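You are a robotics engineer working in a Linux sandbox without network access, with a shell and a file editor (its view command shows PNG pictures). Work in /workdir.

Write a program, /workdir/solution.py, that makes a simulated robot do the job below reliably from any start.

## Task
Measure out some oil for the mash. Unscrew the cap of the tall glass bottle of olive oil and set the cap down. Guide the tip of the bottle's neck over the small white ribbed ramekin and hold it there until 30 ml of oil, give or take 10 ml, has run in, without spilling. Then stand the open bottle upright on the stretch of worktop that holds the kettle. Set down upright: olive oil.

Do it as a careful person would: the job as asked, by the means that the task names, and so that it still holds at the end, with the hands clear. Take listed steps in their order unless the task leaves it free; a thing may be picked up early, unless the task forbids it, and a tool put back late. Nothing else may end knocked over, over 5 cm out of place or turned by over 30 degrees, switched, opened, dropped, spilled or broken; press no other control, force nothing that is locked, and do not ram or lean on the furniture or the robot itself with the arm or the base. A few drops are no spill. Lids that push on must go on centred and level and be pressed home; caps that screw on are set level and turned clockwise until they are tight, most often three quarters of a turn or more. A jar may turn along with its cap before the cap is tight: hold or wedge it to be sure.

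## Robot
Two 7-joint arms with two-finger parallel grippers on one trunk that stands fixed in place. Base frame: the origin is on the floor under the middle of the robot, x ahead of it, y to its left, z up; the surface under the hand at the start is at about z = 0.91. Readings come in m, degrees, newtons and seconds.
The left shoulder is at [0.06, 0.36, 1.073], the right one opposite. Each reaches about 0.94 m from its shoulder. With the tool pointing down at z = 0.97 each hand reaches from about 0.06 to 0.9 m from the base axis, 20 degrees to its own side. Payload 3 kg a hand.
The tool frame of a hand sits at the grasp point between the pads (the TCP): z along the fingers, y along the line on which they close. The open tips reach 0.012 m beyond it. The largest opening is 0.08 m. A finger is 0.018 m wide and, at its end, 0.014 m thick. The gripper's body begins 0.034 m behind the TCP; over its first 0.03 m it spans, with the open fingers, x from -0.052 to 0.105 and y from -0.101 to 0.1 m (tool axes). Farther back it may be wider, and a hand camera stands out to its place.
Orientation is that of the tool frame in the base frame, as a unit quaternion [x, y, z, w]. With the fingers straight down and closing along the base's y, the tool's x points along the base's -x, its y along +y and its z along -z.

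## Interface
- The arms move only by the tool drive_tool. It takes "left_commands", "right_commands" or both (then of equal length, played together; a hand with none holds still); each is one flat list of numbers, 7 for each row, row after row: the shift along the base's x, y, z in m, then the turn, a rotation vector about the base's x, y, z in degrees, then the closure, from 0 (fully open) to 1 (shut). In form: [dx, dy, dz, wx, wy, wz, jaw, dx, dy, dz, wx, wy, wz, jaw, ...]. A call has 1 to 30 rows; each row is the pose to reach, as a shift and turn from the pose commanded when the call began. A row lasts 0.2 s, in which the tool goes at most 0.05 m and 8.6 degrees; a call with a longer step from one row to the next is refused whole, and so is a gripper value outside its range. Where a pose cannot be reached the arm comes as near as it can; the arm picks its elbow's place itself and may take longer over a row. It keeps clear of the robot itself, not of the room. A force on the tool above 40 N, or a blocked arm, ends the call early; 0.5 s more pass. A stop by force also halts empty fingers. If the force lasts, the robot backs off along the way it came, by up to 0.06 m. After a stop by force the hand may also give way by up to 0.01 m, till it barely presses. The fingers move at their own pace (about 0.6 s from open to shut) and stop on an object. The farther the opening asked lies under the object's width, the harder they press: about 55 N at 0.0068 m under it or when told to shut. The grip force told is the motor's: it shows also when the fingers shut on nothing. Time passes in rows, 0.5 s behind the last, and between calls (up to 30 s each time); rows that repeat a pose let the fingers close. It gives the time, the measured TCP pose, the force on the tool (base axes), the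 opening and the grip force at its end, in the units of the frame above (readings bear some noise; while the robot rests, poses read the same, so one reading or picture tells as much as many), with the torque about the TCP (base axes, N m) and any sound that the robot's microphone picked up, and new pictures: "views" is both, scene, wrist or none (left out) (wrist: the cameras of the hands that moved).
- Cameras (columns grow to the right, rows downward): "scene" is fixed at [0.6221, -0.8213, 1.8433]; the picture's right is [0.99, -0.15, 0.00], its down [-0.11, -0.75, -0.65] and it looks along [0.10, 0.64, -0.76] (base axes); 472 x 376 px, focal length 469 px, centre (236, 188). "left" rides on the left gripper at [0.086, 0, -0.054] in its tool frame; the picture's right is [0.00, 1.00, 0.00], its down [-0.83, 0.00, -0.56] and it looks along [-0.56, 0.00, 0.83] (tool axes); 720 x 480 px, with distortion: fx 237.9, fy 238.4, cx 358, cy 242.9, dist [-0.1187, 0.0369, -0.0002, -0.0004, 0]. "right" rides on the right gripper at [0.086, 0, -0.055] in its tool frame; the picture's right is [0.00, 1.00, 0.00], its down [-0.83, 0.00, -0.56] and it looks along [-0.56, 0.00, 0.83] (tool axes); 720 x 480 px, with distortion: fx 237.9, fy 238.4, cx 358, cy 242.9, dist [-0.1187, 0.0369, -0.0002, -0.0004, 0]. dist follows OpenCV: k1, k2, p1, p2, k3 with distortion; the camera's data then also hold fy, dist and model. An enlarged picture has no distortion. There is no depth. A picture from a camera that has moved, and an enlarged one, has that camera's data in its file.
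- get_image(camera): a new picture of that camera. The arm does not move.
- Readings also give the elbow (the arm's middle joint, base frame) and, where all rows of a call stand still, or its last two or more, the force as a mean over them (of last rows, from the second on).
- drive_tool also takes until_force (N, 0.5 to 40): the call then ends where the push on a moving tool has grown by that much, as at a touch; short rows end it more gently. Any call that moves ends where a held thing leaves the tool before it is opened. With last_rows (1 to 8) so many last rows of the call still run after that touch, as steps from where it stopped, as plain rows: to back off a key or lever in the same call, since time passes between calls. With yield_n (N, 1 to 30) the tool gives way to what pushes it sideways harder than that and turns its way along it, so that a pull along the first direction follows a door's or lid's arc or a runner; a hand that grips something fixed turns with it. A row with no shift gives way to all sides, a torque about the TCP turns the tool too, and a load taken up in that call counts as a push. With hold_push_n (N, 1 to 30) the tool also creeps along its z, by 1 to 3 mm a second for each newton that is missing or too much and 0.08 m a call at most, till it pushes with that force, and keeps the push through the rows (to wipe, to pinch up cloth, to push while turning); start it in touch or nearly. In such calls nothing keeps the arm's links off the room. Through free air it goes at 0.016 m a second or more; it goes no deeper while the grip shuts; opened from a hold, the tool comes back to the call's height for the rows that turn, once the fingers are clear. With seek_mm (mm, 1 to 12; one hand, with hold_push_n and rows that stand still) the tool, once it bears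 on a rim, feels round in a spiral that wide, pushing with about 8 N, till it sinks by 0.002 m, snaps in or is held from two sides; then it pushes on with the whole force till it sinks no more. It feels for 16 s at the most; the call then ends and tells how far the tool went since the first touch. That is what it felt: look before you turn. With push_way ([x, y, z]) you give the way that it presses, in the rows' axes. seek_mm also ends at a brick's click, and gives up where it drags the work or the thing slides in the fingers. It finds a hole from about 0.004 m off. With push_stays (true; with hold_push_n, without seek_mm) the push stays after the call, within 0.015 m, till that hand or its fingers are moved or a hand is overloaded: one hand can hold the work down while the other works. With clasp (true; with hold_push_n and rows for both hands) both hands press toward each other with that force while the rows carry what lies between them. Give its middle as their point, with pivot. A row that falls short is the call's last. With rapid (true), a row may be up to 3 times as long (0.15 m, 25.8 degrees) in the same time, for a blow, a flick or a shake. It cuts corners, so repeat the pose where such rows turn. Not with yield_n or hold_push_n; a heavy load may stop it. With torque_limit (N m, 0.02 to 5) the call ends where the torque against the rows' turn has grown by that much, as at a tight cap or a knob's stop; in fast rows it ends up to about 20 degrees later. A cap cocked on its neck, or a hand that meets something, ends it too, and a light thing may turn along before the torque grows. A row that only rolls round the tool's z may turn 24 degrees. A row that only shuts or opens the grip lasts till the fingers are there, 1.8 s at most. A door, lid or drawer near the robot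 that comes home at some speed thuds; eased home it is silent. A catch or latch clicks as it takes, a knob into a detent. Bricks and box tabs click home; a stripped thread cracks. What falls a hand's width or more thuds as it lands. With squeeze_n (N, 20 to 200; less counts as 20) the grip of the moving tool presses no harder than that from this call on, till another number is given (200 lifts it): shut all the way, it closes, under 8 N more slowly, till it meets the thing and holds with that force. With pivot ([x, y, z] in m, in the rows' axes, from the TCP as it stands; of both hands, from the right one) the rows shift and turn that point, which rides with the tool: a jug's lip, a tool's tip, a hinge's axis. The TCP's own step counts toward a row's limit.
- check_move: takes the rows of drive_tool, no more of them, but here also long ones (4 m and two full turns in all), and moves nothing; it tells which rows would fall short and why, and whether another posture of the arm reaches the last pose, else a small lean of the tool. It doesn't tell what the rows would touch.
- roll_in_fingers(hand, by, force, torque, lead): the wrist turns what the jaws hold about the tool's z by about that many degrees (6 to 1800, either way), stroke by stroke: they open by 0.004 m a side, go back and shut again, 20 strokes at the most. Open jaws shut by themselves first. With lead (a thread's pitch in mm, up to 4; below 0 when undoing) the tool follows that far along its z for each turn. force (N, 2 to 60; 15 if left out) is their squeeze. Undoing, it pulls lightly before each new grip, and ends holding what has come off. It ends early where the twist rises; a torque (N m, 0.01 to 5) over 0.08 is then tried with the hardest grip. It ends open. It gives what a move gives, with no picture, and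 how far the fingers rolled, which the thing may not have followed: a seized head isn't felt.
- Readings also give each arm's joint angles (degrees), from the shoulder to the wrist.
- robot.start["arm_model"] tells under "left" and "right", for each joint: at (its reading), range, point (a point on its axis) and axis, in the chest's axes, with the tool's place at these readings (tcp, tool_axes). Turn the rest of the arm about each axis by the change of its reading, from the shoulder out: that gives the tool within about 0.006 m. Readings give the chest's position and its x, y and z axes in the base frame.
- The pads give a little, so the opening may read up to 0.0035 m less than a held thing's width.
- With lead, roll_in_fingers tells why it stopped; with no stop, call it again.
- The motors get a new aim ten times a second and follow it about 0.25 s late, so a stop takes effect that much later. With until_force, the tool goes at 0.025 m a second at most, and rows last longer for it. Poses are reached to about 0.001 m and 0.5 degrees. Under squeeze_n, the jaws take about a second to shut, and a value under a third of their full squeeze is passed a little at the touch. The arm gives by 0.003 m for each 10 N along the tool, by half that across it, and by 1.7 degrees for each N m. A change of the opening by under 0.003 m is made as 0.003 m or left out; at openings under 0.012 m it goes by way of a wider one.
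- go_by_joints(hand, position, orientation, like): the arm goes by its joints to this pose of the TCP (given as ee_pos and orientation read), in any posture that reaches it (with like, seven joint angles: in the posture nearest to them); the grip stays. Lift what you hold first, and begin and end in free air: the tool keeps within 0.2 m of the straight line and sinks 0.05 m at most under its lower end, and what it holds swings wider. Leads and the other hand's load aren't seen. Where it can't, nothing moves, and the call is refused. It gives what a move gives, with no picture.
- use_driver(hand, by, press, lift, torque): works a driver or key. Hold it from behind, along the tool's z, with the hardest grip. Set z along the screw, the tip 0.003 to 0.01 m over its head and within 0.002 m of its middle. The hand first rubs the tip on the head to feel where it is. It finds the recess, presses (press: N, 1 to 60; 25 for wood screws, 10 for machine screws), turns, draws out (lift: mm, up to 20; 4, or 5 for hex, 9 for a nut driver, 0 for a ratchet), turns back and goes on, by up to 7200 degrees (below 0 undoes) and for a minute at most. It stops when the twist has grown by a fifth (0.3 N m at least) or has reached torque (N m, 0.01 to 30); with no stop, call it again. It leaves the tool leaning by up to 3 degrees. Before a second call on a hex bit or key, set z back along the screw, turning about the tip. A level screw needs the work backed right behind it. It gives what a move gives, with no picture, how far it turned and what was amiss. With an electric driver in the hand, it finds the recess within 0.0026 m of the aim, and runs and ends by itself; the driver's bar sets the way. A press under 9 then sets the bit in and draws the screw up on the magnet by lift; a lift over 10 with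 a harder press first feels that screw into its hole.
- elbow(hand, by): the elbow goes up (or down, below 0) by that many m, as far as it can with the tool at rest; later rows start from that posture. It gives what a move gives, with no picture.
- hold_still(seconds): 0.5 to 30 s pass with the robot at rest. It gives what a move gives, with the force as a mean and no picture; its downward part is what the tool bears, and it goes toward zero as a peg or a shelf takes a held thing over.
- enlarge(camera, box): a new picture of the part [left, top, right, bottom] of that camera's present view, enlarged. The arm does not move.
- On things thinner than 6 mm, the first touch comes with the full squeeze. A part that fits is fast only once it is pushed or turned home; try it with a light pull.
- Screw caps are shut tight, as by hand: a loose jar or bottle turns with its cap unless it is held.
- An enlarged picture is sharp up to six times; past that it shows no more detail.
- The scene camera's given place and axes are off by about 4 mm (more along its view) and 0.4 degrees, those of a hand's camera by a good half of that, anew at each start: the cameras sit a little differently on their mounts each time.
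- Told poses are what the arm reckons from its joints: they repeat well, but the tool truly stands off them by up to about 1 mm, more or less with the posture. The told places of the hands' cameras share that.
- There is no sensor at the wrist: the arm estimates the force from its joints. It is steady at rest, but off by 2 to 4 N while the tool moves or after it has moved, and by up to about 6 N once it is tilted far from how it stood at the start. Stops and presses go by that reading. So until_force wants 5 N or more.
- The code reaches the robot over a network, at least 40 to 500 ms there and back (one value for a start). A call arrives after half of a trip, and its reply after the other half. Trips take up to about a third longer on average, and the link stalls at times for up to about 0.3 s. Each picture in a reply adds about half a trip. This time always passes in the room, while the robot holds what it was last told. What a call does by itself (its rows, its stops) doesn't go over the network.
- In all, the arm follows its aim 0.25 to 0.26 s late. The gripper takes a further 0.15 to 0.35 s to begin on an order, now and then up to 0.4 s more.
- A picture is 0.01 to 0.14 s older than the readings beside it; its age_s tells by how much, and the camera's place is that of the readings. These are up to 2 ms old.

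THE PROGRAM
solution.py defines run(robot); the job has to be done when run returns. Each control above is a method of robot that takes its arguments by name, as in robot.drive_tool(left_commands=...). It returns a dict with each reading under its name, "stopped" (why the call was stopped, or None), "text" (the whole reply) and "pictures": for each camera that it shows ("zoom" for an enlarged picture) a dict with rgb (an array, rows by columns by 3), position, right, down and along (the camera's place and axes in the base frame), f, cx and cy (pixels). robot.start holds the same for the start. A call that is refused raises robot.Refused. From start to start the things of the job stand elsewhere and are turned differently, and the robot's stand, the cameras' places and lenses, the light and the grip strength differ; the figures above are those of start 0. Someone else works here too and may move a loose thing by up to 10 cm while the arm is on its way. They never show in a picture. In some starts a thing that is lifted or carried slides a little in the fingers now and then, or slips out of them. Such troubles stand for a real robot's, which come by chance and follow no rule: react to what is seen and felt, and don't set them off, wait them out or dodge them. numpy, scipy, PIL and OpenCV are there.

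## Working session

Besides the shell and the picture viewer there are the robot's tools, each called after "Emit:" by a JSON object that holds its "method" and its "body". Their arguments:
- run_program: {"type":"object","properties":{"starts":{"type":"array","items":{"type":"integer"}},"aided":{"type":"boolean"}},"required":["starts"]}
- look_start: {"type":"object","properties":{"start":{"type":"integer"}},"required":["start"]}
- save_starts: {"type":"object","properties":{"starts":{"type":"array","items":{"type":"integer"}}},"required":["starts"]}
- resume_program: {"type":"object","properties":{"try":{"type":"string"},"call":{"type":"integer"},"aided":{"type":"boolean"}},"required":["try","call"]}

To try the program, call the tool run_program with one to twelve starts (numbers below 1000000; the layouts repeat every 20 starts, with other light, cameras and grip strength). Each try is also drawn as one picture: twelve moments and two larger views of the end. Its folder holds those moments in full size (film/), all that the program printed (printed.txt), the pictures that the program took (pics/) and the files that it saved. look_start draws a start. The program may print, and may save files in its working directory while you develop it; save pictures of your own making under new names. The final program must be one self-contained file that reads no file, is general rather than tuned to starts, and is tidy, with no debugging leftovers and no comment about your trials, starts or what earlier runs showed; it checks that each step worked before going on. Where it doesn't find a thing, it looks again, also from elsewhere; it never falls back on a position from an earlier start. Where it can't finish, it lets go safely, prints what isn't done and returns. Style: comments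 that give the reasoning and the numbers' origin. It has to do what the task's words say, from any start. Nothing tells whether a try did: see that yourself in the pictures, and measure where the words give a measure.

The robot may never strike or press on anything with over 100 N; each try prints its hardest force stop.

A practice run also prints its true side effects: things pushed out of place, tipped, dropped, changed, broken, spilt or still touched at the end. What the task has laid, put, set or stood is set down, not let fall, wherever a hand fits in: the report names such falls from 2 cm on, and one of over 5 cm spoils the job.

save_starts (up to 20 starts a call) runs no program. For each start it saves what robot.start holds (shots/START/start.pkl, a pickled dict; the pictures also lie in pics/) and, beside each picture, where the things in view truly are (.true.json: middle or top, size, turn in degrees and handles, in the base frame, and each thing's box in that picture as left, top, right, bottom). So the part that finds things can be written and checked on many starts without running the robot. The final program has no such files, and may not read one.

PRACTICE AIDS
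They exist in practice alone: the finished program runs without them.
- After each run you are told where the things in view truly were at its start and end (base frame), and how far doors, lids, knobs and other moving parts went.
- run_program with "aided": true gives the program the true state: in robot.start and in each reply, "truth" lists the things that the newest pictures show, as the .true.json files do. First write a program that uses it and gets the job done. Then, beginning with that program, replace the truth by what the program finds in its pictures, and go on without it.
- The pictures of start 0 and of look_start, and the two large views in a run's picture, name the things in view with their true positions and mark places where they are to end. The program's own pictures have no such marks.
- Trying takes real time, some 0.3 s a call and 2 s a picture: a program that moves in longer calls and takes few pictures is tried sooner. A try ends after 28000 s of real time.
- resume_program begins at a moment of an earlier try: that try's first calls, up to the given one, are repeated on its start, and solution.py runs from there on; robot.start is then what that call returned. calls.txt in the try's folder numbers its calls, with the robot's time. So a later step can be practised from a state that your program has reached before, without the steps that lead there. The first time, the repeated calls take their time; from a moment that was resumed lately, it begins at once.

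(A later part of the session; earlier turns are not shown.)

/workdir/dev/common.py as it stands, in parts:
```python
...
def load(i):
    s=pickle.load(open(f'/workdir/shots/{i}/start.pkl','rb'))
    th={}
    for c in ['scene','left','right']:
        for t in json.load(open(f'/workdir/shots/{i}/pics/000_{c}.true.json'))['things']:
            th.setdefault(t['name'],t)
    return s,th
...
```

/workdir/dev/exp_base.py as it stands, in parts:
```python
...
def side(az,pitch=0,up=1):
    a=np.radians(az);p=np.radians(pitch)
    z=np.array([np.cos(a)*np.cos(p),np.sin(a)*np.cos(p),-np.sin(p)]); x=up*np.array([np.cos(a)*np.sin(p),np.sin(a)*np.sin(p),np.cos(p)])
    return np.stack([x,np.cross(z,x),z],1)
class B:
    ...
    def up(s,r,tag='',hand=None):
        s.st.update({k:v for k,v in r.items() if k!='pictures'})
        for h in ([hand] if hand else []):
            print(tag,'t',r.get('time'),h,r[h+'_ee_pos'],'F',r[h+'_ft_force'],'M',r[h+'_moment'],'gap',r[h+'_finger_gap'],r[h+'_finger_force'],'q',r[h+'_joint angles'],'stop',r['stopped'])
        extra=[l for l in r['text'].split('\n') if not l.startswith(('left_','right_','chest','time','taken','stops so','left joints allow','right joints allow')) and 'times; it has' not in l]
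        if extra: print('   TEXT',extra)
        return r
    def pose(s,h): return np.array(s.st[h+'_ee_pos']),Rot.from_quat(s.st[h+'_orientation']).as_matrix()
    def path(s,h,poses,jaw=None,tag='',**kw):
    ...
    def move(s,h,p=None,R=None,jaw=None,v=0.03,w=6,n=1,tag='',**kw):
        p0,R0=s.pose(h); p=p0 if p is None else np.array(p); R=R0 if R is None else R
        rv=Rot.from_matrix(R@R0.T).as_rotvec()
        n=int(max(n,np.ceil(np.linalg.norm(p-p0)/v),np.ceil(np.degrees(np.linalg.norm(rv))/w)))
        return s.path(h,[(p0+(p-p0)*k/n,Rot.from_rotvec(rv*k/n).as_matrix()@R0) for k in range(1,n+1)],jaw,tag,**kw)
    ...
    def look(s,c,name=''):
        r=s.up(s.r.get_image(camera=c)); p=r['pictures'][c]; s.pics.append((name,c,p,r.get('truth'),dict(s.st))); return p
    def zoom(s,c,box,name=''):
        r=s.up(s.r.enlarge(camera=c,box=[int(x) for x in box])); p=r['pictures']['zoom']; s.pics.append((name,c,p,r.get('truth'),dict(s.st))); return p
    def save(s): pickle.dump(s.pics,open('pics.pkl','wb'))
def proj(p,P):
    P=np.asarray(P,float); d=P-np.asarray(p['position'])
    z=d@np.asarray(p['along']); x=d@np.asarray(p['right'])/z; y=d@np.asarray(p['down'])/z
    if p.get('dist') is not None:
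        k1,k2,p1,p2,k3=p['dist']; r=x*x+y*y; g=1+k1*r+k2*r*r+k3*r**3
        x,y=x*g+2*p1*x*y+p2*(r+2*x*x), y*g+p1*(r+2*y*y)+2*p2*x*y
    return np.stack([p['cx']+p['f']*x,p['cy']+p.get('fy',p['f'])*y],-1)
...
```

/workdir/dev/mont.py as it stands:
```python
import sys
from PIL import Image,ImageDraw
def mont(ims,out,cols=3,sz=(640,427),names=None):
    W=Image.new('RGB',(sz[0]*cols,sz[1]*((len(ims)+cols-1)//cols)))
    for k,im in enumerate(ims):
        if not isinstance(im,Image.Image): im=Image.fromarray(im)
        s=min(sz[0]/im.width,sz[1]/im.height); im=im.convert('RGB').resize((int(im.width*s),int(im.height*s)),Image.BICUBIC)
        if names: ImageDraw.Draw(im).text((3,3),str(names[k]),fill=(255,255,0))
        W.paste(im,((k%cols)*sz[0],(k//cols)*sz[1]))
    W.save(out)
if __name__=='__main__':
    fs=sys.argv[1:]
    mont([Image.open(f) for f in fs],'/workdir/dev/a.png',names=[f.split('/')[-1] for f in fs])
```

```bash
cd /workdir; cut -c1-230 runs/005_start5/printed.txt | head -32
```

```text
capup t 52.5 right [0.641, -0.1341, 1.2422] F [-1.2, 1.3, -1.6] M [-0.18, -0.2, -0.08] gap 0.0317 20.8 q [1.6, 13.8, 23.5, 76.7, -5.1, 90.2, -155.2] stop None
capover t 55.6 right [0.5303, -0.3105, 1.2395] F [-0.8, 0.1, 0.3] M [-0.09, -0.13, 0.01] gap 0.032 20.6 q [-9.6, -16.0, 13.2, 110.8, 3.8, 84.9, -87.4] stop None
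capover t 58.8 right [0.5304, -0.3094, 1.2002] F [-0.2, 0.0, 0.0] M [-0.06, -0.15, 0.06] gap 0.032 21.1 q [-21.2, -17.7, 23.6, 116.9, 7.2, 79.4, -0.2] stop None
capdown t 61.3 right [0.5291, -0.3099, 0.9361] F [-1.1, 0.2, -0.4] M [-0.03, -0.13, 0.13] gap 0.032 20.4 q [-19.8, -0.8, 25.9, 141.8, 0.7, 39.0, 6.0] stop None
capdown t 65.3 right [0.5302, -0.3104, 0.9226] F [-0.5, -0.2, 1.5] M [-0.14, -0.1, 0.11] gap 0.032 20.6 q [-19.7, 1.3, 25.7, 141.9, -0.8, 37.2, 6.5] stop stopped in row 17 (right hand): the force on the tool changed by as much as 
   TEXT ["stopped in row 17 (right hand): the force on the tool changed by as much as was asked; the commanded pose now lies on the row's line, as far along as the tool got"]
open t 67.0 right [0.5302, -0.3105, 0.9226] F [-0.2, -0.5, 1.6] M [-0.12, -0.1, 0.12] gap 0.0558 0.0 q [-19.8, 1.3, 25.7, 141.9, -0.8, 37.2, 6.5] stop None
up t 68.4 right [0.5303, -0.3096, 0.9701] F [-1.3, 0.0, -1.8] M [-0.07, -0.32, 0.1] gap 0.0558 0.0 q [-19.2, -5.1, 25.4, 140.3, 2.8, 44.1, 4.1] stop None
up t 71.5 right [0.5293, -0.3103, 1.2502] F [-1.2, -0.4, -1.9] M [-0.07, -0.33, 0.03] gap 0.0558 0.1 q [-17.5, -16.6, 19.9, 109.1, 5.6, 86.6, 1.1] stop None
lift t 73.5 left [0.6399, -0.1245, 1.0501] F [0.4, -0.8, -4.3] M [-0.23, -0.22, -0.26] gap 0.0616 49.7 q [-18.3, 50.5, 66.3, 100.2, 108.8, 25.9, 18.3] stop None
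carry t 75.3 left [0.6257, -0.0462, 1.054] F [0.5, -1.2, 1.7] M [-0.12, -0.25, -0.26] gap 0.0 37.9 q [-32.0, 44.2, 68.0, 111.8, 92.4, 36.8, 32.8] stop stopped in row 5 (left hand): the held thing left the tool; the commanded pose 
   TEXT ['stopped in row 5 (left hand): the held thing left the tool; the commanded pose is now the measured one']
carry t 79.4 left [0.6201, 0.1996, 1.0787] F [0.0, -1.2, -0.4] M [-0.23, -0.25, -0.2] gap 0.0 37.7 q [-57.1, 22.7, 61.2, 115.8, 54.9, 69.5, 59.4] stop None
tilt t 82.2 left [0.779, 0.2553, 1.024] F [-0.5, -1.5, 0.6] M [0.12, -0.04, -0.04] gap 0.0 37.7 q [-23.0, 41.1, 34.9, 76.1, 8.3, 68.7, 86.6] stop None
watch [0.7058 0.0235 1.1732]
watch t 86.2 right [0.7054, 0.0226, 1.2542] F [-2.4, 0.5, 1.4] M [-0.12, -0.24, -0.15] gap 0.0799 0.0 q [5.4, 26.8, 33.3, 66.8, -7.7, 66.2, -15.8] stop None
watch t 88.3 right [0.7066, 0.0248, 1.172] F [-2.0, 1.3, 0.8] M [-0.17, -0.26, 0.09] gap 0.0799 0.1 q [3.6, 25.6, 32.7, 80.8, -7.0, 53.6, -15.9] stop None
th70 t 90.5 left [0.7797, 0.2655, 1.0083] F [0.2, 0.5, 1.4] M [-0.16, -0.07, 0.0] gap 0.0 37.7 q [-19.1, 39.9, 30.7, 76.9, 1.4, 67.4, 89.8] stop None
th80 t 94.0 left [0.7808, 0.2727, 0.9892] F [0.1, 0.7, -0.2] M [-0.12, -0.1, -0.07] gap 0.0 37.4 q [-15.4, 39.5, 27.6, 78.1, -7.9, 65.7, 94.9] stop None
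th84 t 97.2 left [0.78, 0.2737, 0.9857] F [0.3, 0.0, 0.5] M [0.01, -0.07, 0.03] gap 0.0 37.8 q [-13.3, 39.1, 25.8, 78.2, -11.0, 65.8, 97.0] stop None
th86 t 100.1 left [0.781, 0.2725, 0.9911] F [0.0, -0.7, 0.8] M [-0.05, -0.07, -0.01] gap 0.0 37.9 q [-12.3, 38.7, 25.2, 77.8, -12.4, 66.4, 97.6] stop None
th88 t 103.1 left [0.7807, 0.2752, 0.9966] F [-0.6, -0.6, 0.4] M [0.05, -0.22, -0.12] gap 0.0 37.8 q [-11.3, 38.3, 24.3, 77.1, -13.8, 67.6, 98.4] stop None
th90 t 106.0 left [0.7812, 0.2735, 1.0032] F [0.3, 0.9, 0.8] M [-0.06, -0.13, -0.08] gap 0.0 37.9 q [-9.9, 38.1, 23.5, 76.1, -15.5, 69.0, 99.6] stop None
   TEXT ['heard: thud']
th91 t 109.0 left [0.7807, 0.2732, 1.0056] F [0.0, 0.2, 1.0] M [0.02, -0.16, 0.02] gap 0.0 37.5 q [-9.6, 37.8, 23.2, 76.3, -15.7, 69.0, 100.2] stop None
th92 t 112.0 left [0.7808, 0.2731, 1.0091] F [1.7, -0.5, 0.1] M [-0.07, 0.18, 0.03] gap 0.0 37.6 q [-8.7, 37.7, 22.6, 75.6, -16.9, 70.0, 100.6] stop None
th93 t 115.0 left [0.7806, 0.2732, 1.0116] F [1.2, -0.7, 1.3] M [0.08, 0.12, 0.04] gap 0.0 37.8 q [-8.6, 37.4, 22.5, 75.7, -17.2, 70.1, 100.8] stop None
th94 t 118.0 left [0.7803, 0.2726, 1.0139] F [-0.2, -0.4, 1.6] M [0.08, -0.02, -0.11] gap 0.0 38.2 q [-7.7, 37.4, 22.0, 75.2, -18.4, 70.9, 101.1] stop None
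th95 t 120.9 left [0.7809, 0.2716, 1.0179] F [0.8, 0.3, 0.8] M [-0.27, 0.04, -0.05] gap 0.0 37.4 q [-7.3, 37.3, 21.8, 74.8, -18.7, 71.3, 101.7] stop None
th96 t 123.9 left [0.7808, 0.2725, 1.0209] F [0.1, -0.6, 1.5] M [0.08, -0.08, 0.0] gap 0.0 37.9 q [-6.5, 37.2, 21.2, 74.2, -19.9, 72.2, 102.2] stop None
th97 t 126.8 left [0.7805, 0.2711, 1.0229] F [-1.0, 0.6, 2.2] M [0.13, -0.12, 0.17] gap 0.0 37.8 q [-5.9, 37.4, 20.9, 73.4, -20.3, 73.2, 102.5] stop None
th98 t 129.8 left [0.7808, 0.2708, 1.0266] F [-0.2, 0.3, 0.5] M [0.01, -0.07, -0.04] gap 0.0 37.9 q [-5.4, 36.9, 20.5, 73.9, -21.3, 72.9, 102.8] stop None
```

View /workdir/runs/005_start5/film.png

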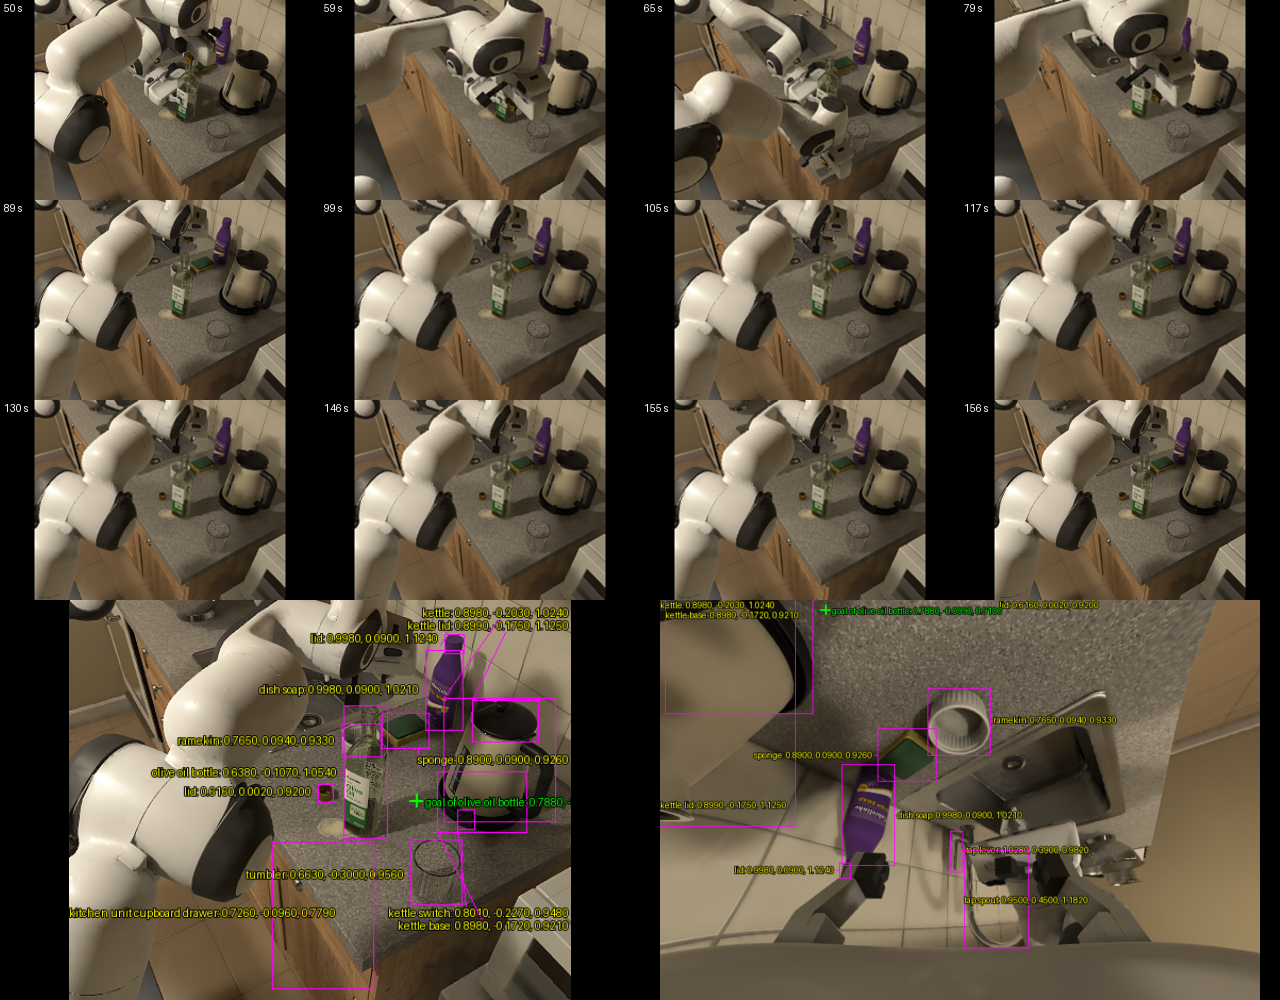

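```bash
cd /workdir
python3 -c "
import sys;sys.path.insert(0,'dev')
from mont import *
import pickle
P=pickle.load(open('runs/005_start5/pics.pkl','rb'))
for n,c,p,t,s in P[:5]:
    print(n,c,s['time'],s['right_ee_pos'],[x for x in t if x['name']=='lid'])
mont([p['rgb'][200:440,180:540] for n,c,p,t,s in P[:4]],'dev/a.png',cols=2,sz=(720,480),names=[x[0] for x in P])
"
```

```text
capdown right 65.3 [0.5302, -0.3104, 0.9226] [{'name': 'lid', 'centre': [0.53, -0.31, 0.921], 'size': [0.033, 0.033, 0.02], 'yaw': 108.0, 'tilt': 1, 'foot_top_z': [0.911, 0.931]}, {'name': 'lid', 'centre': [0.998, 0.09, 1.124], 'size': [0.04, 0.04, 0.024], 'yaw': -90.0, 'tilt': 0, 'foot_top_z': [1.112, 1.136]}]
capopen right 67.0 [0.5302, -0.3105, 0.9226] [{'name': 'lid', 'centre': [0.53, -0.322, 0.922], 'size': [0.033, 0.033, 0.02], 'yaw': 108.0, 'tilt': 3, 'foot_top_z': [0.91, 0.933]}, {'name': 'lid', 'centre': [0.998, 0.09, 1.124], 'size': [0.04, 0.04, 0.024], 'yaw': -90.0, 'tilt': 0, 'foot_top_z': [1.112, 1.136]}]
capup right 68.4 [0.5303, -0.3096, 0.9701] [{'name': 'lid', 'centre': [0.53, -0.321, 0.969], 'size': [0.033, 0.033, 0.02], 'yaw': 108.0, 'tilt': 3, 'foot_top_z': [0.958, 0.981]}, {'name': 'lid', 'centre': [0.998, 0.09, 1.124], 'size': [0.04, 0.04, 0.024], 'yaw': -90.0, 'tilt': 0, 'foot_top_z': [1.112, 1.136]}]
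watch right 88.3 [0.7066, 0.0248, 1.172] [{'name': 'lid', 'centre': [0.725, 0.011, 1.171], 'size': [0.033, 0.033, 0.02], 'yaw': 157.0, 'tilt': 27, 'foot_top_z': [1.153, 1.189]}, {'name': 'lid', 'centre': [0.998, 0.09, 1.124], 'size': [0.04, 0.04, 0.024], 'yaw': -90.0, 'tilt': 0, 'foot_top_z': [1.112, 1.136]}]
 scene 88.3 [0.7066, 0.0248, 1.172] [{'name': 'lid', 'centre': [0.725, 0.01, 1.171], 'size': [0.033, 0.033, 0.02], 'yaw': 157.0, 'tilt': 27, 'foot_top_z': [1.153, 1.189]}, {'name': 'lid', 'centre': [0.998, 0.09, 1.124], 'size': [0.04, 0.04, 0.024], 'yaw': -90.0, 'tilt': 0, 'foot_top_z': [1.112, 1.136]}]
```

View /workdir/dev/a.png

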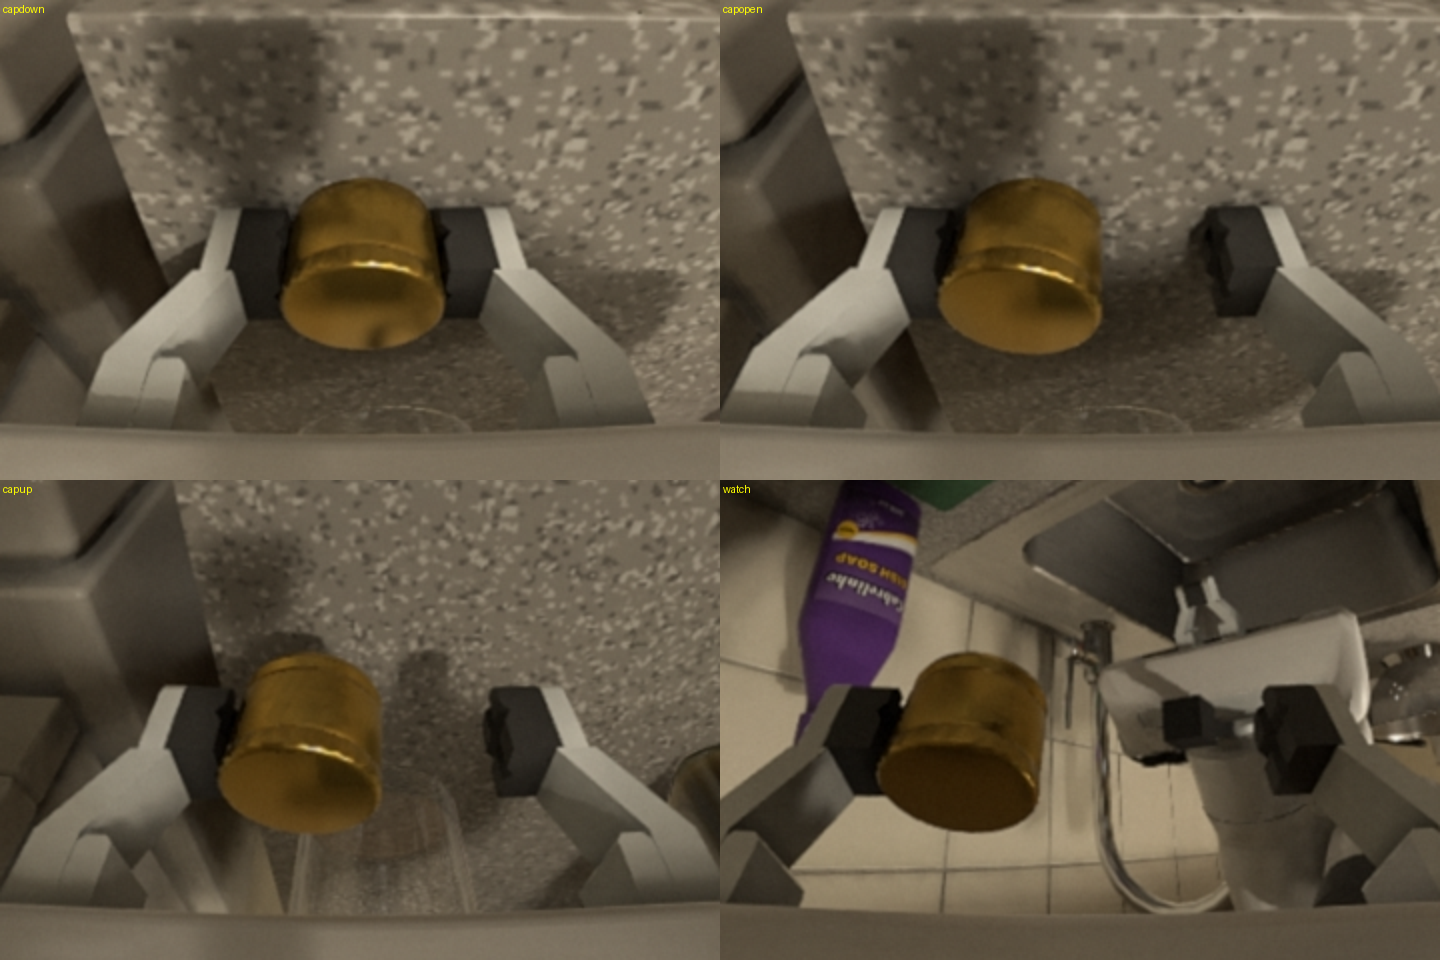

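```bash
cd /workdir; cat > dev/e3.py <<'E'
def lid(b):
    b.look('right'); t=[x for x in b.pics[-1][3] if x['name']=='lid' and x['size'][0]<0.035]
    return (t[0]['centre'],t[0]['tilt'],t[0]['yaw']) if t else None
def run(robot):
    b=B(robot)
    DOWN=side(0,90,-1)
    try:
        b.move('right',[0.642,-0.133,1.191+DZ],DOWN,jaw=0.4,v=0.01)
        for k in range(3):
            r=b.up(robot.roll_in_fingers(hand='right',by=-360,force=F,lead=-3),'roll','right')
            print('LID',lid(b))
            if r['right_finger_force']>5: break
        b.jaw['right']=1
        p,R=b.pose('right')
        b.move('right',p+[0,0,0.04],tag='capup',squeeze_n=20)
        b.move('right',[0.53,-0.31,1.24],side(90,90,-1),w=8)
        b.move('right',[0.53,-0.31,1.20],DOWN,w=8)
        b.move('right',[0.53,-0.31,0.936],DOWN)
        b.move('right',[0.53,-0.31,0.918],DOWN,v=0.001,tag='capdown',until_force=5)
        print('LID down',lid(b))
        b.move('right',jaw=0.3,tag='open')
        c=lid(b);print('LID open',c)
        b.move('right',[0.53,-0.31,0.945],DOWN,jaw=0.3)
        c=lid(b);print('LID up',c)
        if c[0][2]<0.925:
          for dz,f in [(0.003,50),(0.006,50),(0.010,50),(0.003,20)]:
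            b.move('right',[c[0][0],c[0][1],0.92+dz],DOWN,v=0.005)
            b.move('right',jaw=1,squeeze_n=f,n=6,tag='regrip')
            b.move('right',jaw=0.3,n=3)
            b.move('right',[c[0][0],c[0][1],0.945],DOWN,jaw=0.3)
            c=lid(b);print('LID regrip',dz,f,c)
            if c[0][2]>0.925: break
    finally:
        b.save()
E
(cat dev/exp_base.py dev/e3.py; echo "DZ=0.003;F=20") > solution.py
```

```text
(no output)
```

Emit:
{"method": "resume_program", "body": {"try": "002_start5", "call": 14, "aided": true}}

```text
start 5: the program ran to its end; ended at 95 s after 33 calls; force stops 0; side effects: oil is still touched; picture: runs/006_start5/film.png
truly, at the start (base frame, m): olive oil bottle middle [0.642, -0.133, 1.054], turned -73.0 degrees; ramekin middle [0.765, 0.094, 0.933], turned -39.0 degrees; right kitchen unit worktop top [0.788, -0.099, 0.91], turned -90.0 degrees; lid middle [0.642, -0.133, 1.191], turned -73.0 degrees
truly, at the end (base frame, m): olive oil bottle middle [0.642, -0.132, 1.054], turned -73.0 degrees; ramekin middle [0.765, 0.094, 0.933], turned -39.0 degrees; right kitchen unit worktop top [0.788, -0.099, 0.91], turned -90.0 degrees; lid middle [0.531, -0.315, 0.92], turned 105.0 degrees; tumbler middle [0.663, -0.3, 0.956], turned 180.0 degrees; kettle switch middle [0.801, -0.227, 0.948], turned to 0.0 degrees (shut 0.0, open 14.0); kitchen unit cupboard drawer middle [0.726, -0.096, 0.779], slid to 0.0 (shut 0.0, open 0.475); kettle middle [0.898, -0.203, 1.024], turned -90.0 degrees; kettle lid middle [0.899, -0.175, 1.125], turned to -0.0 degrees (shut 0.0, open 82.0); kettle base middle [0.898, -0.172, 0.921], turned -90.0 degrees; sponge middle [0.89, 0.09, 0.926]; microwave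 door middle [0.656, -0.644, 0.991], turned to 0.0 degrees (shut 0.0, open 100.0); dish soap middle [0.998, 0.09, 1.021], turned -90.0 degrees; lid middle [0.998, 0.09, 1.124], turned -90.0 degrees; microwave turntable middle [0.822, -0.652, 0.898], turned to 0.0 degrees (shut 0.0, open 90.0)
truly, parts that move: kettle lid turns from 0 (shut) to 82 (open) degrees: -0 at the start, -0 to -0 on the way, -0 at the end; kettle switch turns from 0 (shut) to 14 (open) degrees: 0 at the start, 0 to 0 on the way, 0 at the end; kitchen unit cupboard drawer slides from 0 (shut) to 475 (open) mm: 0 at the start, 0 to 0 on the way, 0 at the end; microwave door turns from 0 (shut) to 100 (open) degrees: 0 at the start, 0 to 0 on the way, 0 at the end; microwave turntable turns from 0 (shut) to 90 (open) degrees: 0 at the start, 0 to 0 on the way, 0 at the end
02, -0.3098, 0.9233] F [-0.9, 0.2, -1.2] M [-0.07, -0.26, 0.19] gap 0.0317 49.2 q [-19.2, 1.1, 25.3, 142.0, -1.1, 37.1, 7.1] stop None
 t 72.5 right [0.5306, -0.3099, 0.9233] F [-1.2, -0.4, -0.6] M [-0.07, -0.28, 0.11] gap 0.0554 0.0 q [-19.3, 1.3, 25.3, 141.7, -0.9, 37.4, 6.8] stop None
 t 73.5 right [0.5301, -0.31, 0.9442] F [-2.6, 1.1, -1.1] M [-0.16, -0.27, 0.0] gap 0.0554 0.0 q [-19.1, -1.8, 25.2, 141.4, 0.8, 40.2, 5.7] stop None
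LID regrip 0.003 50 ([0.531, -0.31, 0.92], 0, 105.0)
 t 75.3 right [0.5308, -0.3104, 0.9264] F [-3.0, -0.2, 1.0] M [-0.12, -0.45, 0.16] gap 0.0554 0.0 q [-19.0, 0.7, 25.1, 141.9, -0.9, 37.4, 6.9] stop None
regrip t 77.8 right [0.5307, -0.3102, 0.9266] F [-2.6, 0.1, 0.7] M [-0.17, -0.33, 0.0] gap 0.0313 49.0 q [-19.0, 0.7, 25.1, 141.7, -0.6, 37.8, 6.2] stop None
 t 79.5 right [0.5307, -0.3102, 0.9266] F [-2.7, 0.2, 0.9] M [-0.18, -0.34, 0.0] gap 0.0565 0.0 q [-19.0, 0.7, 25.1, 141.7, -0.6, 37.8, 6.2] stop None
 t 80.5 right [0.5305, -0.3098, 0.9445] F [-1.2, -0.1, -2.3] M [0.01, -0.24, -0.03] gap 0.0565 0.0 q [-18.9, -1.7, 25.0, 141.3, 1.7, 40.2, 5.0] stop None
LID regrip 0.006 50 ([0.531, -0.31, 0.92], 0, 105.0)
 t 82.1 right [0.5316, -0.3097, 0.9303] F [-1.0, 0.1, 0.1] M [0.03, -0.14, 0.07] gap 0.0565 0.1 q [-18.8, 0.3, 25.0, 141.7, -0.8, 37.9, 6.5] stop None
regrip t 84.4 right [0.5316, -0.3097, 0.9302] F [-0.8, 0.1, 0.3] M [0.03, -0.12, 0.06] gap 0.0313 49.4 q [-18.8, 0.3, 25.0, 141.7, -0.8, 37.9, 6.5] stop None
 t 86.1 right [0.5316, -0.3097, 0.9302] F [-0.9, 0.1, 0.2] M [0.02, -0.13, 0.05] gap 0.0562 0.1 q [-18.8, 0.3, 25.0, 141.7, -0.8, 37.9, 6.5] stop None
 t 87.0 right [0.5309, -0.3102, 0.9457] F [0.2, 1.6, -0.6] M [-0.23, -0.12, -0.06] gap 0.0562 0.0 q [-18.7, -1.7, 24.8, 141.0, 1.0, 40.8, 5.5] stop None
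LID regrip 0.01 50 ([0.531, -0.315, 0.92], 0, 105.0)
 t 89.1 right [0.5312, -0.3156, 0.9228] F [-1.3, 0.1, 0.5] M [-0.18, -0.28, -0.03] gap 0.0562 0.5 q [-19.0, 1.2, 24.3, 142.0, -0.4, 36.9, 5.9] stop None
regrip t 92.4 right [0.5312, -0.3154, 0.9228] F [-1.1, 0.4, -1.2] M [-0.2, -0.33, -0.04] gap 0.032 16.6 q [-19.0, 1.2, 24.3, 142.0, -0.5, 36.9, 5.4] stop None
 t 94.1 right [0.5312, -0.3154, 0.9228] F [-1.0, 0.5, -1.3] M [-0.23, -0.32, -0.03] gap 0.0558 0.1 q [-19.0, 1.2, 24.3, 142.0, -0.5, 36.9, 5.4] stop None
 t 95.0 right [0.5307, -0.3149, 0.9449] F [-1.4, -1.7, -0.6] M [0.09, -0.21, 0.02] gap 0.0558 0.1 q [-18.7, -1.8, 24.2, 141.3, 1.5, 40.4, 4.6] stop None
LID regrip 0.003 20 ([0.531, -0.315, 0.92], 0, 105.0)
```

```bash
cd /workdir; grep -E 'LID|roll|TEXT|regrip' $(ls -d runs/* | tail -1)/printed.txt | cut -c1-250
```

```text
roll t 49.2 right [0.6419, -0.1335, 1.2023] F [-0.7, -0.5, -1.2] M [-0.02, -0.16, -0.02] gap 0.032 18.7 q [0.8, 12.7, 23.7, 83.9, -5.0, 84.2, -155.4] stop it has come off its thread and is still held
   TEXT ['fingers rolled: -360.0', 'strokes: 4', 'stopped: it has come off its thread and is still held']
LID ([0.641, -0.133, 1.199], 0, -75.0)
   TEXT ["stopped in row 17 (right hand): the force on the tool changed by as much as was asked; the commanded pose now lies on the row's line, as far along as the tool got"]
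LID down ([0.53, -0.31, 0.92], 0, 105.0)
LID open ([0.53, -0.31, 0.92], 0, 105.0)
LID up ([0.53, -0.31, 0.92], 0, 105.0)
regrip t 70.8 right [0.5302, -0.3098, 0.9233] F [-0.9, 0.2, -1.2] M [-0.07, -0.26, 0.19] gap 0.0317 49.2 q [-19.2, 1.1, 25.3, 142.0, -1.1, 37.1, 7.1] stop None
LID regrip 0.003 50 ([0.531, -0.31, 0.92], 0, 105.0)
regrip t 77.8 right [0.5307, -0.3102, 0.9266] F [-2.6, 0.1, 0.7] M [-0.17, -0.33, 0.0] gap 0.0313 49.0 q [-19.0, 0.7, 25.1, 141.7, -0.6, 37.8, 6.2] stop None
LID regrip 0.006 50 ([0.531, -0.31, 0.92], 0, 105.0)
regrip t 84.4 right [0.5316, -0.3097, 0.9302] F [-0.8, 0.1, 0.3] M [0.03, -0.12, 0.06] gap 0.0313 49.4 q [-18.8, 0.3, 25.0, 141.7, -0.8, 37.9, 6.5] stop None
LID regrip 0.01 50 ([0.531, -0.315, 0.92], 0, 105.0)
regrip t 92.4 right [0.5312, -0.3154, 0.9228] F [-1.1, 0.4, -1.2] M [-0.2, -0.33, -0.04] gap 0.032 16.6 q [-19.0, 1.2, 24.3, 142.0, -0.5, 36.9, 5.4] stop None
LID regrip 0.003 20 ([0.531, -0.315, 0.92], 0, 105.0)
```

```bash
cd /workdir; tail -2 runs/006_start5/calls.txt
cat > dev/e2.py <<'E'
def lookat(target,az,el,dist,ang=10):
    R=side(az,el+ang,-1)
    a=np.radians(az);e=np.radians(el)
    cam=np.array(target)-dist*np.array([np.cos(a)*np.cos(e),np.sin(a)*np.cos(e),-np.sin(e)])
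    return cam-R@np.array([0.086,0,-0.054]),R
def bot(b,c='scene'):
    b.look(c); t=[x for x in b.pics[-1][3] if x['name']=='olive oil bottle']; print('BOT',t); return t[0]
def run(robot):
    b=B(robot)
    DOWN=side(0,90,-1)
    ram=np.array([0.765,0.094,0.956])
    try:
        b.move('right',[0.53,-0.31,1.25],DOWN,jaw=0.3,tag='up')
        for k in range(4):
            p,R=b.pose('left')
            r=b.move('left',p+[0,0,0.015],v=0.01,tag='lift')
            if not r['stopped']: r=b.move('left',[0.63,0.0,1.045],R,tag='carry',v=0.02)
            if not r['stopped']: r=b.move('left',[0.63,0.10,1.045],side(-85),tag='carry',v=0.02)
            if not r['stopped']: break
            b.move('left',jaw=0,n=3); t=bot(b,'left'); R=side(t['yaw']); g=np.array([*t['centre'][:2],1.03])-0.008*R[:,2]
            b.move('left',g-0.07*R[:,2],R); b.move('left',g,R,v=0.015); b.move('left',jaw=1)
        t=bot(b,'left'); p,R=b.pose('left')
        m=R.T@(np.array(t['centre'])+[0,0,0.144]-p); print('mouth',m)
        az=-95; d=side(az)[:,2]
        def pose(th):
            R=side(az,th); t=np.radians(th)
            mouth=ram-0.012*d; mouth[2]=max(0.995,0.93+0.288*np.cos(t)+0.031*np.sin(t))
            return mouth-R@m,R
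        b.move('left',[0.63,0.20,1.07],side(az,20),tag='carry',v=0.02)
        b.move('left',*pose(60),tag='tilt',w=4)
        p,R=lookat(ram,40,50,0.28,15)
        b.move('right',p+[0,0,0.08],R,jaw=0,tag='watch')
        b.move('right',p,R,tag='watch')
        pic=b.look('right','watch'); u,v=proj(pic,ram+[0,0,0.01]); box=[u-75,v-50,u+75,v+50]
        bot(b)
        for th in [70,80,84,86,88,90,91,92,93,94,95,96,97,98,99,100,100,100,100,80,60]:
            b.move('left',*pose(th),tag=f'th{th}',w=3)
            z=b.zoom('right',box,f'th{th}')
            b.up(robot.hold_still(seconds=1.5))
            z=b.zoom('right',box,f'th{th}b')
        bot(b,'right'); b.look('left')
    finally:
        b.save()
E
cat dev/exp_base.py dev/e2.py > solution.py
```

```text
46 95.0 s drive_tool
47 95.2 s get_image
```

Emit:
{"method": "resume_program", "body": {"try": "006_start5", "call": 47, "aided": true}}

```text
start 5: the program ran to its end; ended at 199 s after 97 calls; force stops 0; side effects: oil tipped; oil is still touched; picture: runs/007_start5/film.png
truly, at the start (base frame, m): olive oil bottle middle [0.642, -0.133, 1.054], turned -73.0 degrees; ramekin middle [0.765, 0.094, 0.933], turned -39.0 degrees; right kitchen unit worktop top [0.788, -0.099, 0.91], turned -90.0 degrees; lid middle [0.642, -0.133, 1.191], turned -73.0 degrees
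truly, at the end (base frame, m): olive oil bottle middle [0.779, 0.229, 1.027], turned -95.0 degrees; ramekin middle [0.765, 0.094, 0.933], turned -39.0 degrees; right kitchen unit worktop top [0.788, -0.099, 0.91], turned -90.0 degrees; sponge middle [0.89, 0.09, 0.926]; dish soap middle [0.998, 0.09, 1.021], turned -90.0 degrees; lid middle [0.998, 0.09, 1.124], turned -90.0 degrees; tap lever middle [1.028, 0.39, 0.982], turned to -0.0 degrees (shut 0.0, open 40.0); kettle lid middle [0.899, -0.175, 1.125], turned to -0.0 degrees (shut 0.0, open 82.0); tap spout middle [0.95, 0.45, 1.182], turned to 0.0 degrees (shut 0.0, open 60.0); kettle middle [0.898, -0.203, 1.024], turned -90.0 degrees; kettle switch middle [0.801, -0.227, 0.948], turned to 0.0 degrees (shut 0.0, open 14.0); kettle base middle [0.898, -0.172, 0.921], turned -90.0 degrees; kitchen unit cupboard drawer middle [0.726, -0.096, 0.779], slid to 0.0 (shut 0.0, open 0.475); tumbler middle [0.663, -0.3, 0.956], turned 180.0 degrees
truly, parts that move: kettle switch turns from 0 (shut) to 14 (open) degrees: 0 at the start, 0 to 0 on the way, 0 at the end; kitchen unit cupboard drawer slides from 0 (shut) to 475 (open) mm: 0 at the start, 0 to 0 on the way, 0 at the end; kettle lid turns from 0 (shut) to 82 (open) degrees: -0 at the start, -0 to -0 on the way, -0 at the end; microwave door turns from 0 (shut) to 100 (open) degrees: 0 at the start, 0 to 0 on the way, 0 at the end; microwave turntable turns from 0 (shut) to 90 (open) degrees: 0 at the start, 0 to 0 on the way, 0 at the end; tap lever turns from 0 (shut) to 40 (open) degrees: -0 at the start, -0 to -0 on the way, -0 at the end; tap spout turns from 0 (shut) to 60 (open) degrees: 0 at the start, 0 to 0 on the way, 0 at the end
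1.0049] F [0.8, -0.2, -3.9] M [-0.05, 0.08, -0.15] gap 0.0616 48.9 q [-9.0, 38.4, 24.1, 75.6, -16.5, 69.3, 101.2] stop None
th92 t 143.1 left [0.7801, 0.2584, 1.008] F [0.6, 0.5, -4.6] M [-0.2, -0.07, -0.01] gap 0.0616 48.7 q [-8.1, 38.1, 23.5, 75.4, -17.5, 70.0, 102.2] stop None
th93 t 146.9 left [0.7807, 0.2579, 1.0109] F [-0.3, 0.9, -3.3] M [-0.3, -0.2, -0.1] gap 0.0616 48.5 q [-7.5, 38.2, 23.2, 74.6, -18.3, 70.8, 102.2] stop None
th94 t 150.7 left [0.7812, 0.2574, 1.0138] F [-0.1, -0.4, -3.9] M [-0.22, -0.08, -0.11] gap 0.0616 48.9 q [-6.9, 38.3, 22.8, 73.9, -18.7, 71.6, 102.7] stop None
th95 t 154.4 left [0.7812, 0.2575, 1.0163] F [0.2, 0.9, -3.1] M [-0.2, -0.1, -0.05] gap 0.0616 48.7 q [-6.3, 38.0, 22.4, 74.0, -19.8, 71.8, 103.1] stop None
th96 t 158.2 left [0.7795, 0.2574, 1.019] F [0.1, -0.6, -4.5] M [0.02, -0.11, -0.02] gap 0.0616 49.2 q [-6.2, 37.5, 22.3, 74.4, -20.0, 71.8, 103.3] stop None
th97 t 162.0 left [0.7808, 0.2557, 1.0219] F [-0.3, -0.1, -3.6] M [-0.06, -0.06, -0.14] gap 0.0616 49.4 q [-5.1, 37.8, 21.6, 73.3, -21.2, 72.9, 103.9] stop None
th98 t 165.8 left [0.7806, 0.2555, 1.0241] F [0.0, -0.7, -4.4] M [0.09, -0.01, -0.06] gap 0.0616 49.2 q [-4.4, 38.0, 21.2, 72.3, -21.7, 74.1, 104.5] stop None
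th99 t 169.6 left [0.7808, 0.2562, 1.0275] F [0.4, -0.5, -4.0] M [0.11, -0.02, -0.24] gap 0.0616 49.1 q [-4.1, 37.7, 20.9, 72.4, -22.3, 74.1, 104.8] stop None
th100 t 173.3 left [0.7806, 0.2554, 1.029] F [-0.2, -1.3, -2.7] M [0.11, -0.2, -0.07] gap 0.0616 48.9 q [-3.3, 38.0, 20.6, 71.4, -23.2, 75.4, 104.7] stop None
th100 t 177.5 left [0.7806, 0.2551, 1.0292] F [0.6, -1.1, -3.0] M [0.01, 0.12, 0.07] gap 0.0616 49.2 q [-3.4, 37.5, 20.5, 72.5, -23.4, 74.4, 105.1] stop None
th100 t 181.3 left [0.7805, 0.2551, 1.0295] F [0.1, -0.3, -3.6] M [-0.12, -0.06, -0.03] gap 0.0616 48.6 q [-3.6, 37.6, 20.7, 72.1, -23.0, 74.6, 104.7] stop None
th100 t 185.0 left [0.7812, 0.2546, 1.0294] F [-0.3, -0.2, -3.1] M [-0.09, -0.15, -0.11] gap 0.0616 49.4 q [-3.1, 38.1, 20.4, 71.2, -23.2, 75.5, 105.2] stop None
th80 t 190.0 left [0.7799, 0.2571, 0.9922] F [0.8, -0.4, -3.8] M [-0.23, 0.09, 0.03] gap 0.0616 48.7 q [-13.6, 39.4, 26.9, 77.6, -7.3, 66.0, 95.7] stop None
th60 t 195.0 left [0.7799, 0.242, 1.0307] F [0.0, 0.1, -3.5] M [-0.2, -0.11, -0.12] gap 0.0616 48.7 q [-23.1, 41.6, 36.8, 75.4, 7.0, 68.9, 88.6] stop None
BOT [{'name': 'olive oil bottle', 'centre': [0.779, 0.229, 1.027], 'size': [0.062, 0.062, 0.288], 'yaw': -95.0, 'tilt': 55, 'foot_top_z': [0.919, 1.135]}]
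```

```bash
cd /workdir; R=$(ls -d runs/* | tail -1); cut -c1-200 $R/printed.txt | head -20; python3 -c "
import sys;sys.path.insert(0,'dev')
from mont import *
import pickle
P=[x for x in pickle.load(open('$R/pics.pkl','rb')) if x[0].startswith('th')]
P=P[5::2]
mont([p['rgb'] for n,c,p,t,s in P],'dev/a.png',cols=5,sz=(390,260),names=[(x[0],x[4]['time']) for x in P])
"
```

```text
up t 98.3 right [0.5303, -0.3101, 1.2505] F [-0.2, -0.3, -0.9] M [-0.05, -0.09, -0.03] gap 0.0554 0.0 q [-19.6, -16.7, 21.6, 108.9, 6.2, 86.7, 0.7] stop None
lift t 99.4 left [0.6395, -0.124, 1.0448] F [0.8, -0.3, 0.1] M [-0.33, -0.23, -0.36] gap 0.0616 49.0 q [-18.3, 51.1, 66.0, 100.3, 109.2, 26.3, 17.4] stop None
carry t 101.5 left [0.6309, -0.0004, 1.0448] F [1.4, -3.3, 1.1] M [-0.38, -0.36, -0.33] gap 0.0616 49.1 q [-39.6, 43.4, 71.0, 117.0, 101.9, 35.2, 23.8] stop None
carry t 103.4 left [0.6295, 0.1, 1.0446] F [-0.1, -0.9, -0.8] M [-0.37, -0.08, -0.29] gap 0.0616 48.7 q [-50.9, 39.6, 66.7, 119.7, 76.3, 53.8, 42.4] stop None
BOT [{'name': 'olive oil bottle', 'centre': [0.63, 0.092, 1.054], 'size': [0.062, 0.062, 0.288], 'yaw': -85.0, 'tilt': 0, 'foot_top_z': [0.91, 1.198]}]
mouth [0.1534 0.0014 0.008 ]
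carry t 105.7 left [0.6301, 0.2004, 1.0703] F [0.9, -1.0, -4.7] M [-0.25, -0.17, -0.38] gap 0.0616 48.4 q [-56.4, 26.3, 61.4, 114.4, 52.5, 67.3, 60.1] stop None
tilt t 108.6 left [0.7798, 0.2418, 1.0303] F [1.3, -0.1, -5.2] M [-0.18, 0.0, -0.11] gap 0.0616 49.1 q [-22.4, 41.4, 35.8, 75.2, 8.0, 69.1, 87.7] stop None
watch t 112.1 right [0.7041, 0.0425, 1.2382] F [-3.3, 0.6, 1.6] M [-0.16, -0.54, -0.11] gap 0.0796 0.0 q [6.7, 28.0, 35.1, 68.2, -15.3, 63.5, -1.1] stop None
watch t 113.4 right [0.7043, 0.0441, 1.1581] F [-2.7, 0.9, 1.3] M [-0.18, -0.44, -0.22] gap 0.0796 0.1 q [3.2, 27.7, 36.4, 81.3, -16.8, 51.4, 0.5] stop None
BOT [{'name': 'olive oil bottle', 'centre': [0.778, 0.23, 1.028], 'size': [0.062, 0.062, 0.288], 'yaw': -95.0, 'tilt': 60, 'foot_top_z': [0.93, 1.127]}]
th70 t 115.7 left [0.7806, 0.2519, 1.0125] F [0.0, -0.6, -4.3] M [-0.19, -0.18, -0.04] gap 0.0616 49.0 q [-18.3, 39.9, 31.3, 76.5, 0.7, 67.3, 91.0] stop None
th80 t 120.1 left [0.7808, 0.2586, 0.9924] F [-0.1, 0.2, -4.2] M [-0.26, -0.17, -0.09] gap 0.0616 49.2 q [-14.8, 39.8, 28.5, 77.5, -8.6, 66.1, 96.6] stop None
th84 t 124.1 left [0.7804, 0.2577, 0.9869] F [-0.5, -0.4, -3.6] M [0.0, -0.14, -0.07] gap 0.0616 48.7 q [-12.5, 39.5, 26.7, 77.7, -12.1, 65.9, 98.4] stop None
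th86 t 127.9 left [0.7805, 0.2587, 0.9928] F [-0.4, 0.8, -4.4] M [-0.12, -0.14, -0.1] gap 0.0616 49.3 q [-11.5, 39.1, 25.9, 77.2, -13.2, 66.8, 99.2] stop None
th88 t 131.7 left [0.7809, 0.2588, 0.9976] F [1.5, -0.3, -5.0] M [-0.13, 0.08, 0.06] gap 0.0616 49.1 q [-10.6, 38.9, 25.2, 76.4, -14.3, 68.0, 100.2] stop None
th90 t 135.5 left [0.7809, 0.2593, 1.0024] F [0.8, 0.5, -4.3] M [-0.15, 0.12, 0.04] gap 0.0616 49.1 q [-9.2, 38.8, 24.3, 75.3, -16.0, 69.5, 100.8] stop None
th91 t 139.3 left [0.781, 0.2586, 1.0049] F [0.8, -0.2, -3.9] M [-0.05, 0.08, -0.15] gap 0.0616 48.9 q [-9.0, 38.4, 24.1, 75.6, -16.5, 69.3, 101.2] stop None
th92 t 143.1 left [0.7801, 0.2584, 1.008] F [0.6, 0.5, -4.6] M [-0.2, -0.07, -0.01] gap 0.0616 48.7 q [-8.1, 38.1, 23.5, 75.4, -17.5, 70.0, 102.2] stop None
th93 t 146.9 left [0.7807, 0.2579, 1.0109] F [-0.3, 0.9, -3.3] M [-0.3, -0.2, -0.1] gap 0.0616 48.5 q [-7.5, 38.2, 23.2, 74.6, -18.3, 70.8, 102.2] stop None
```

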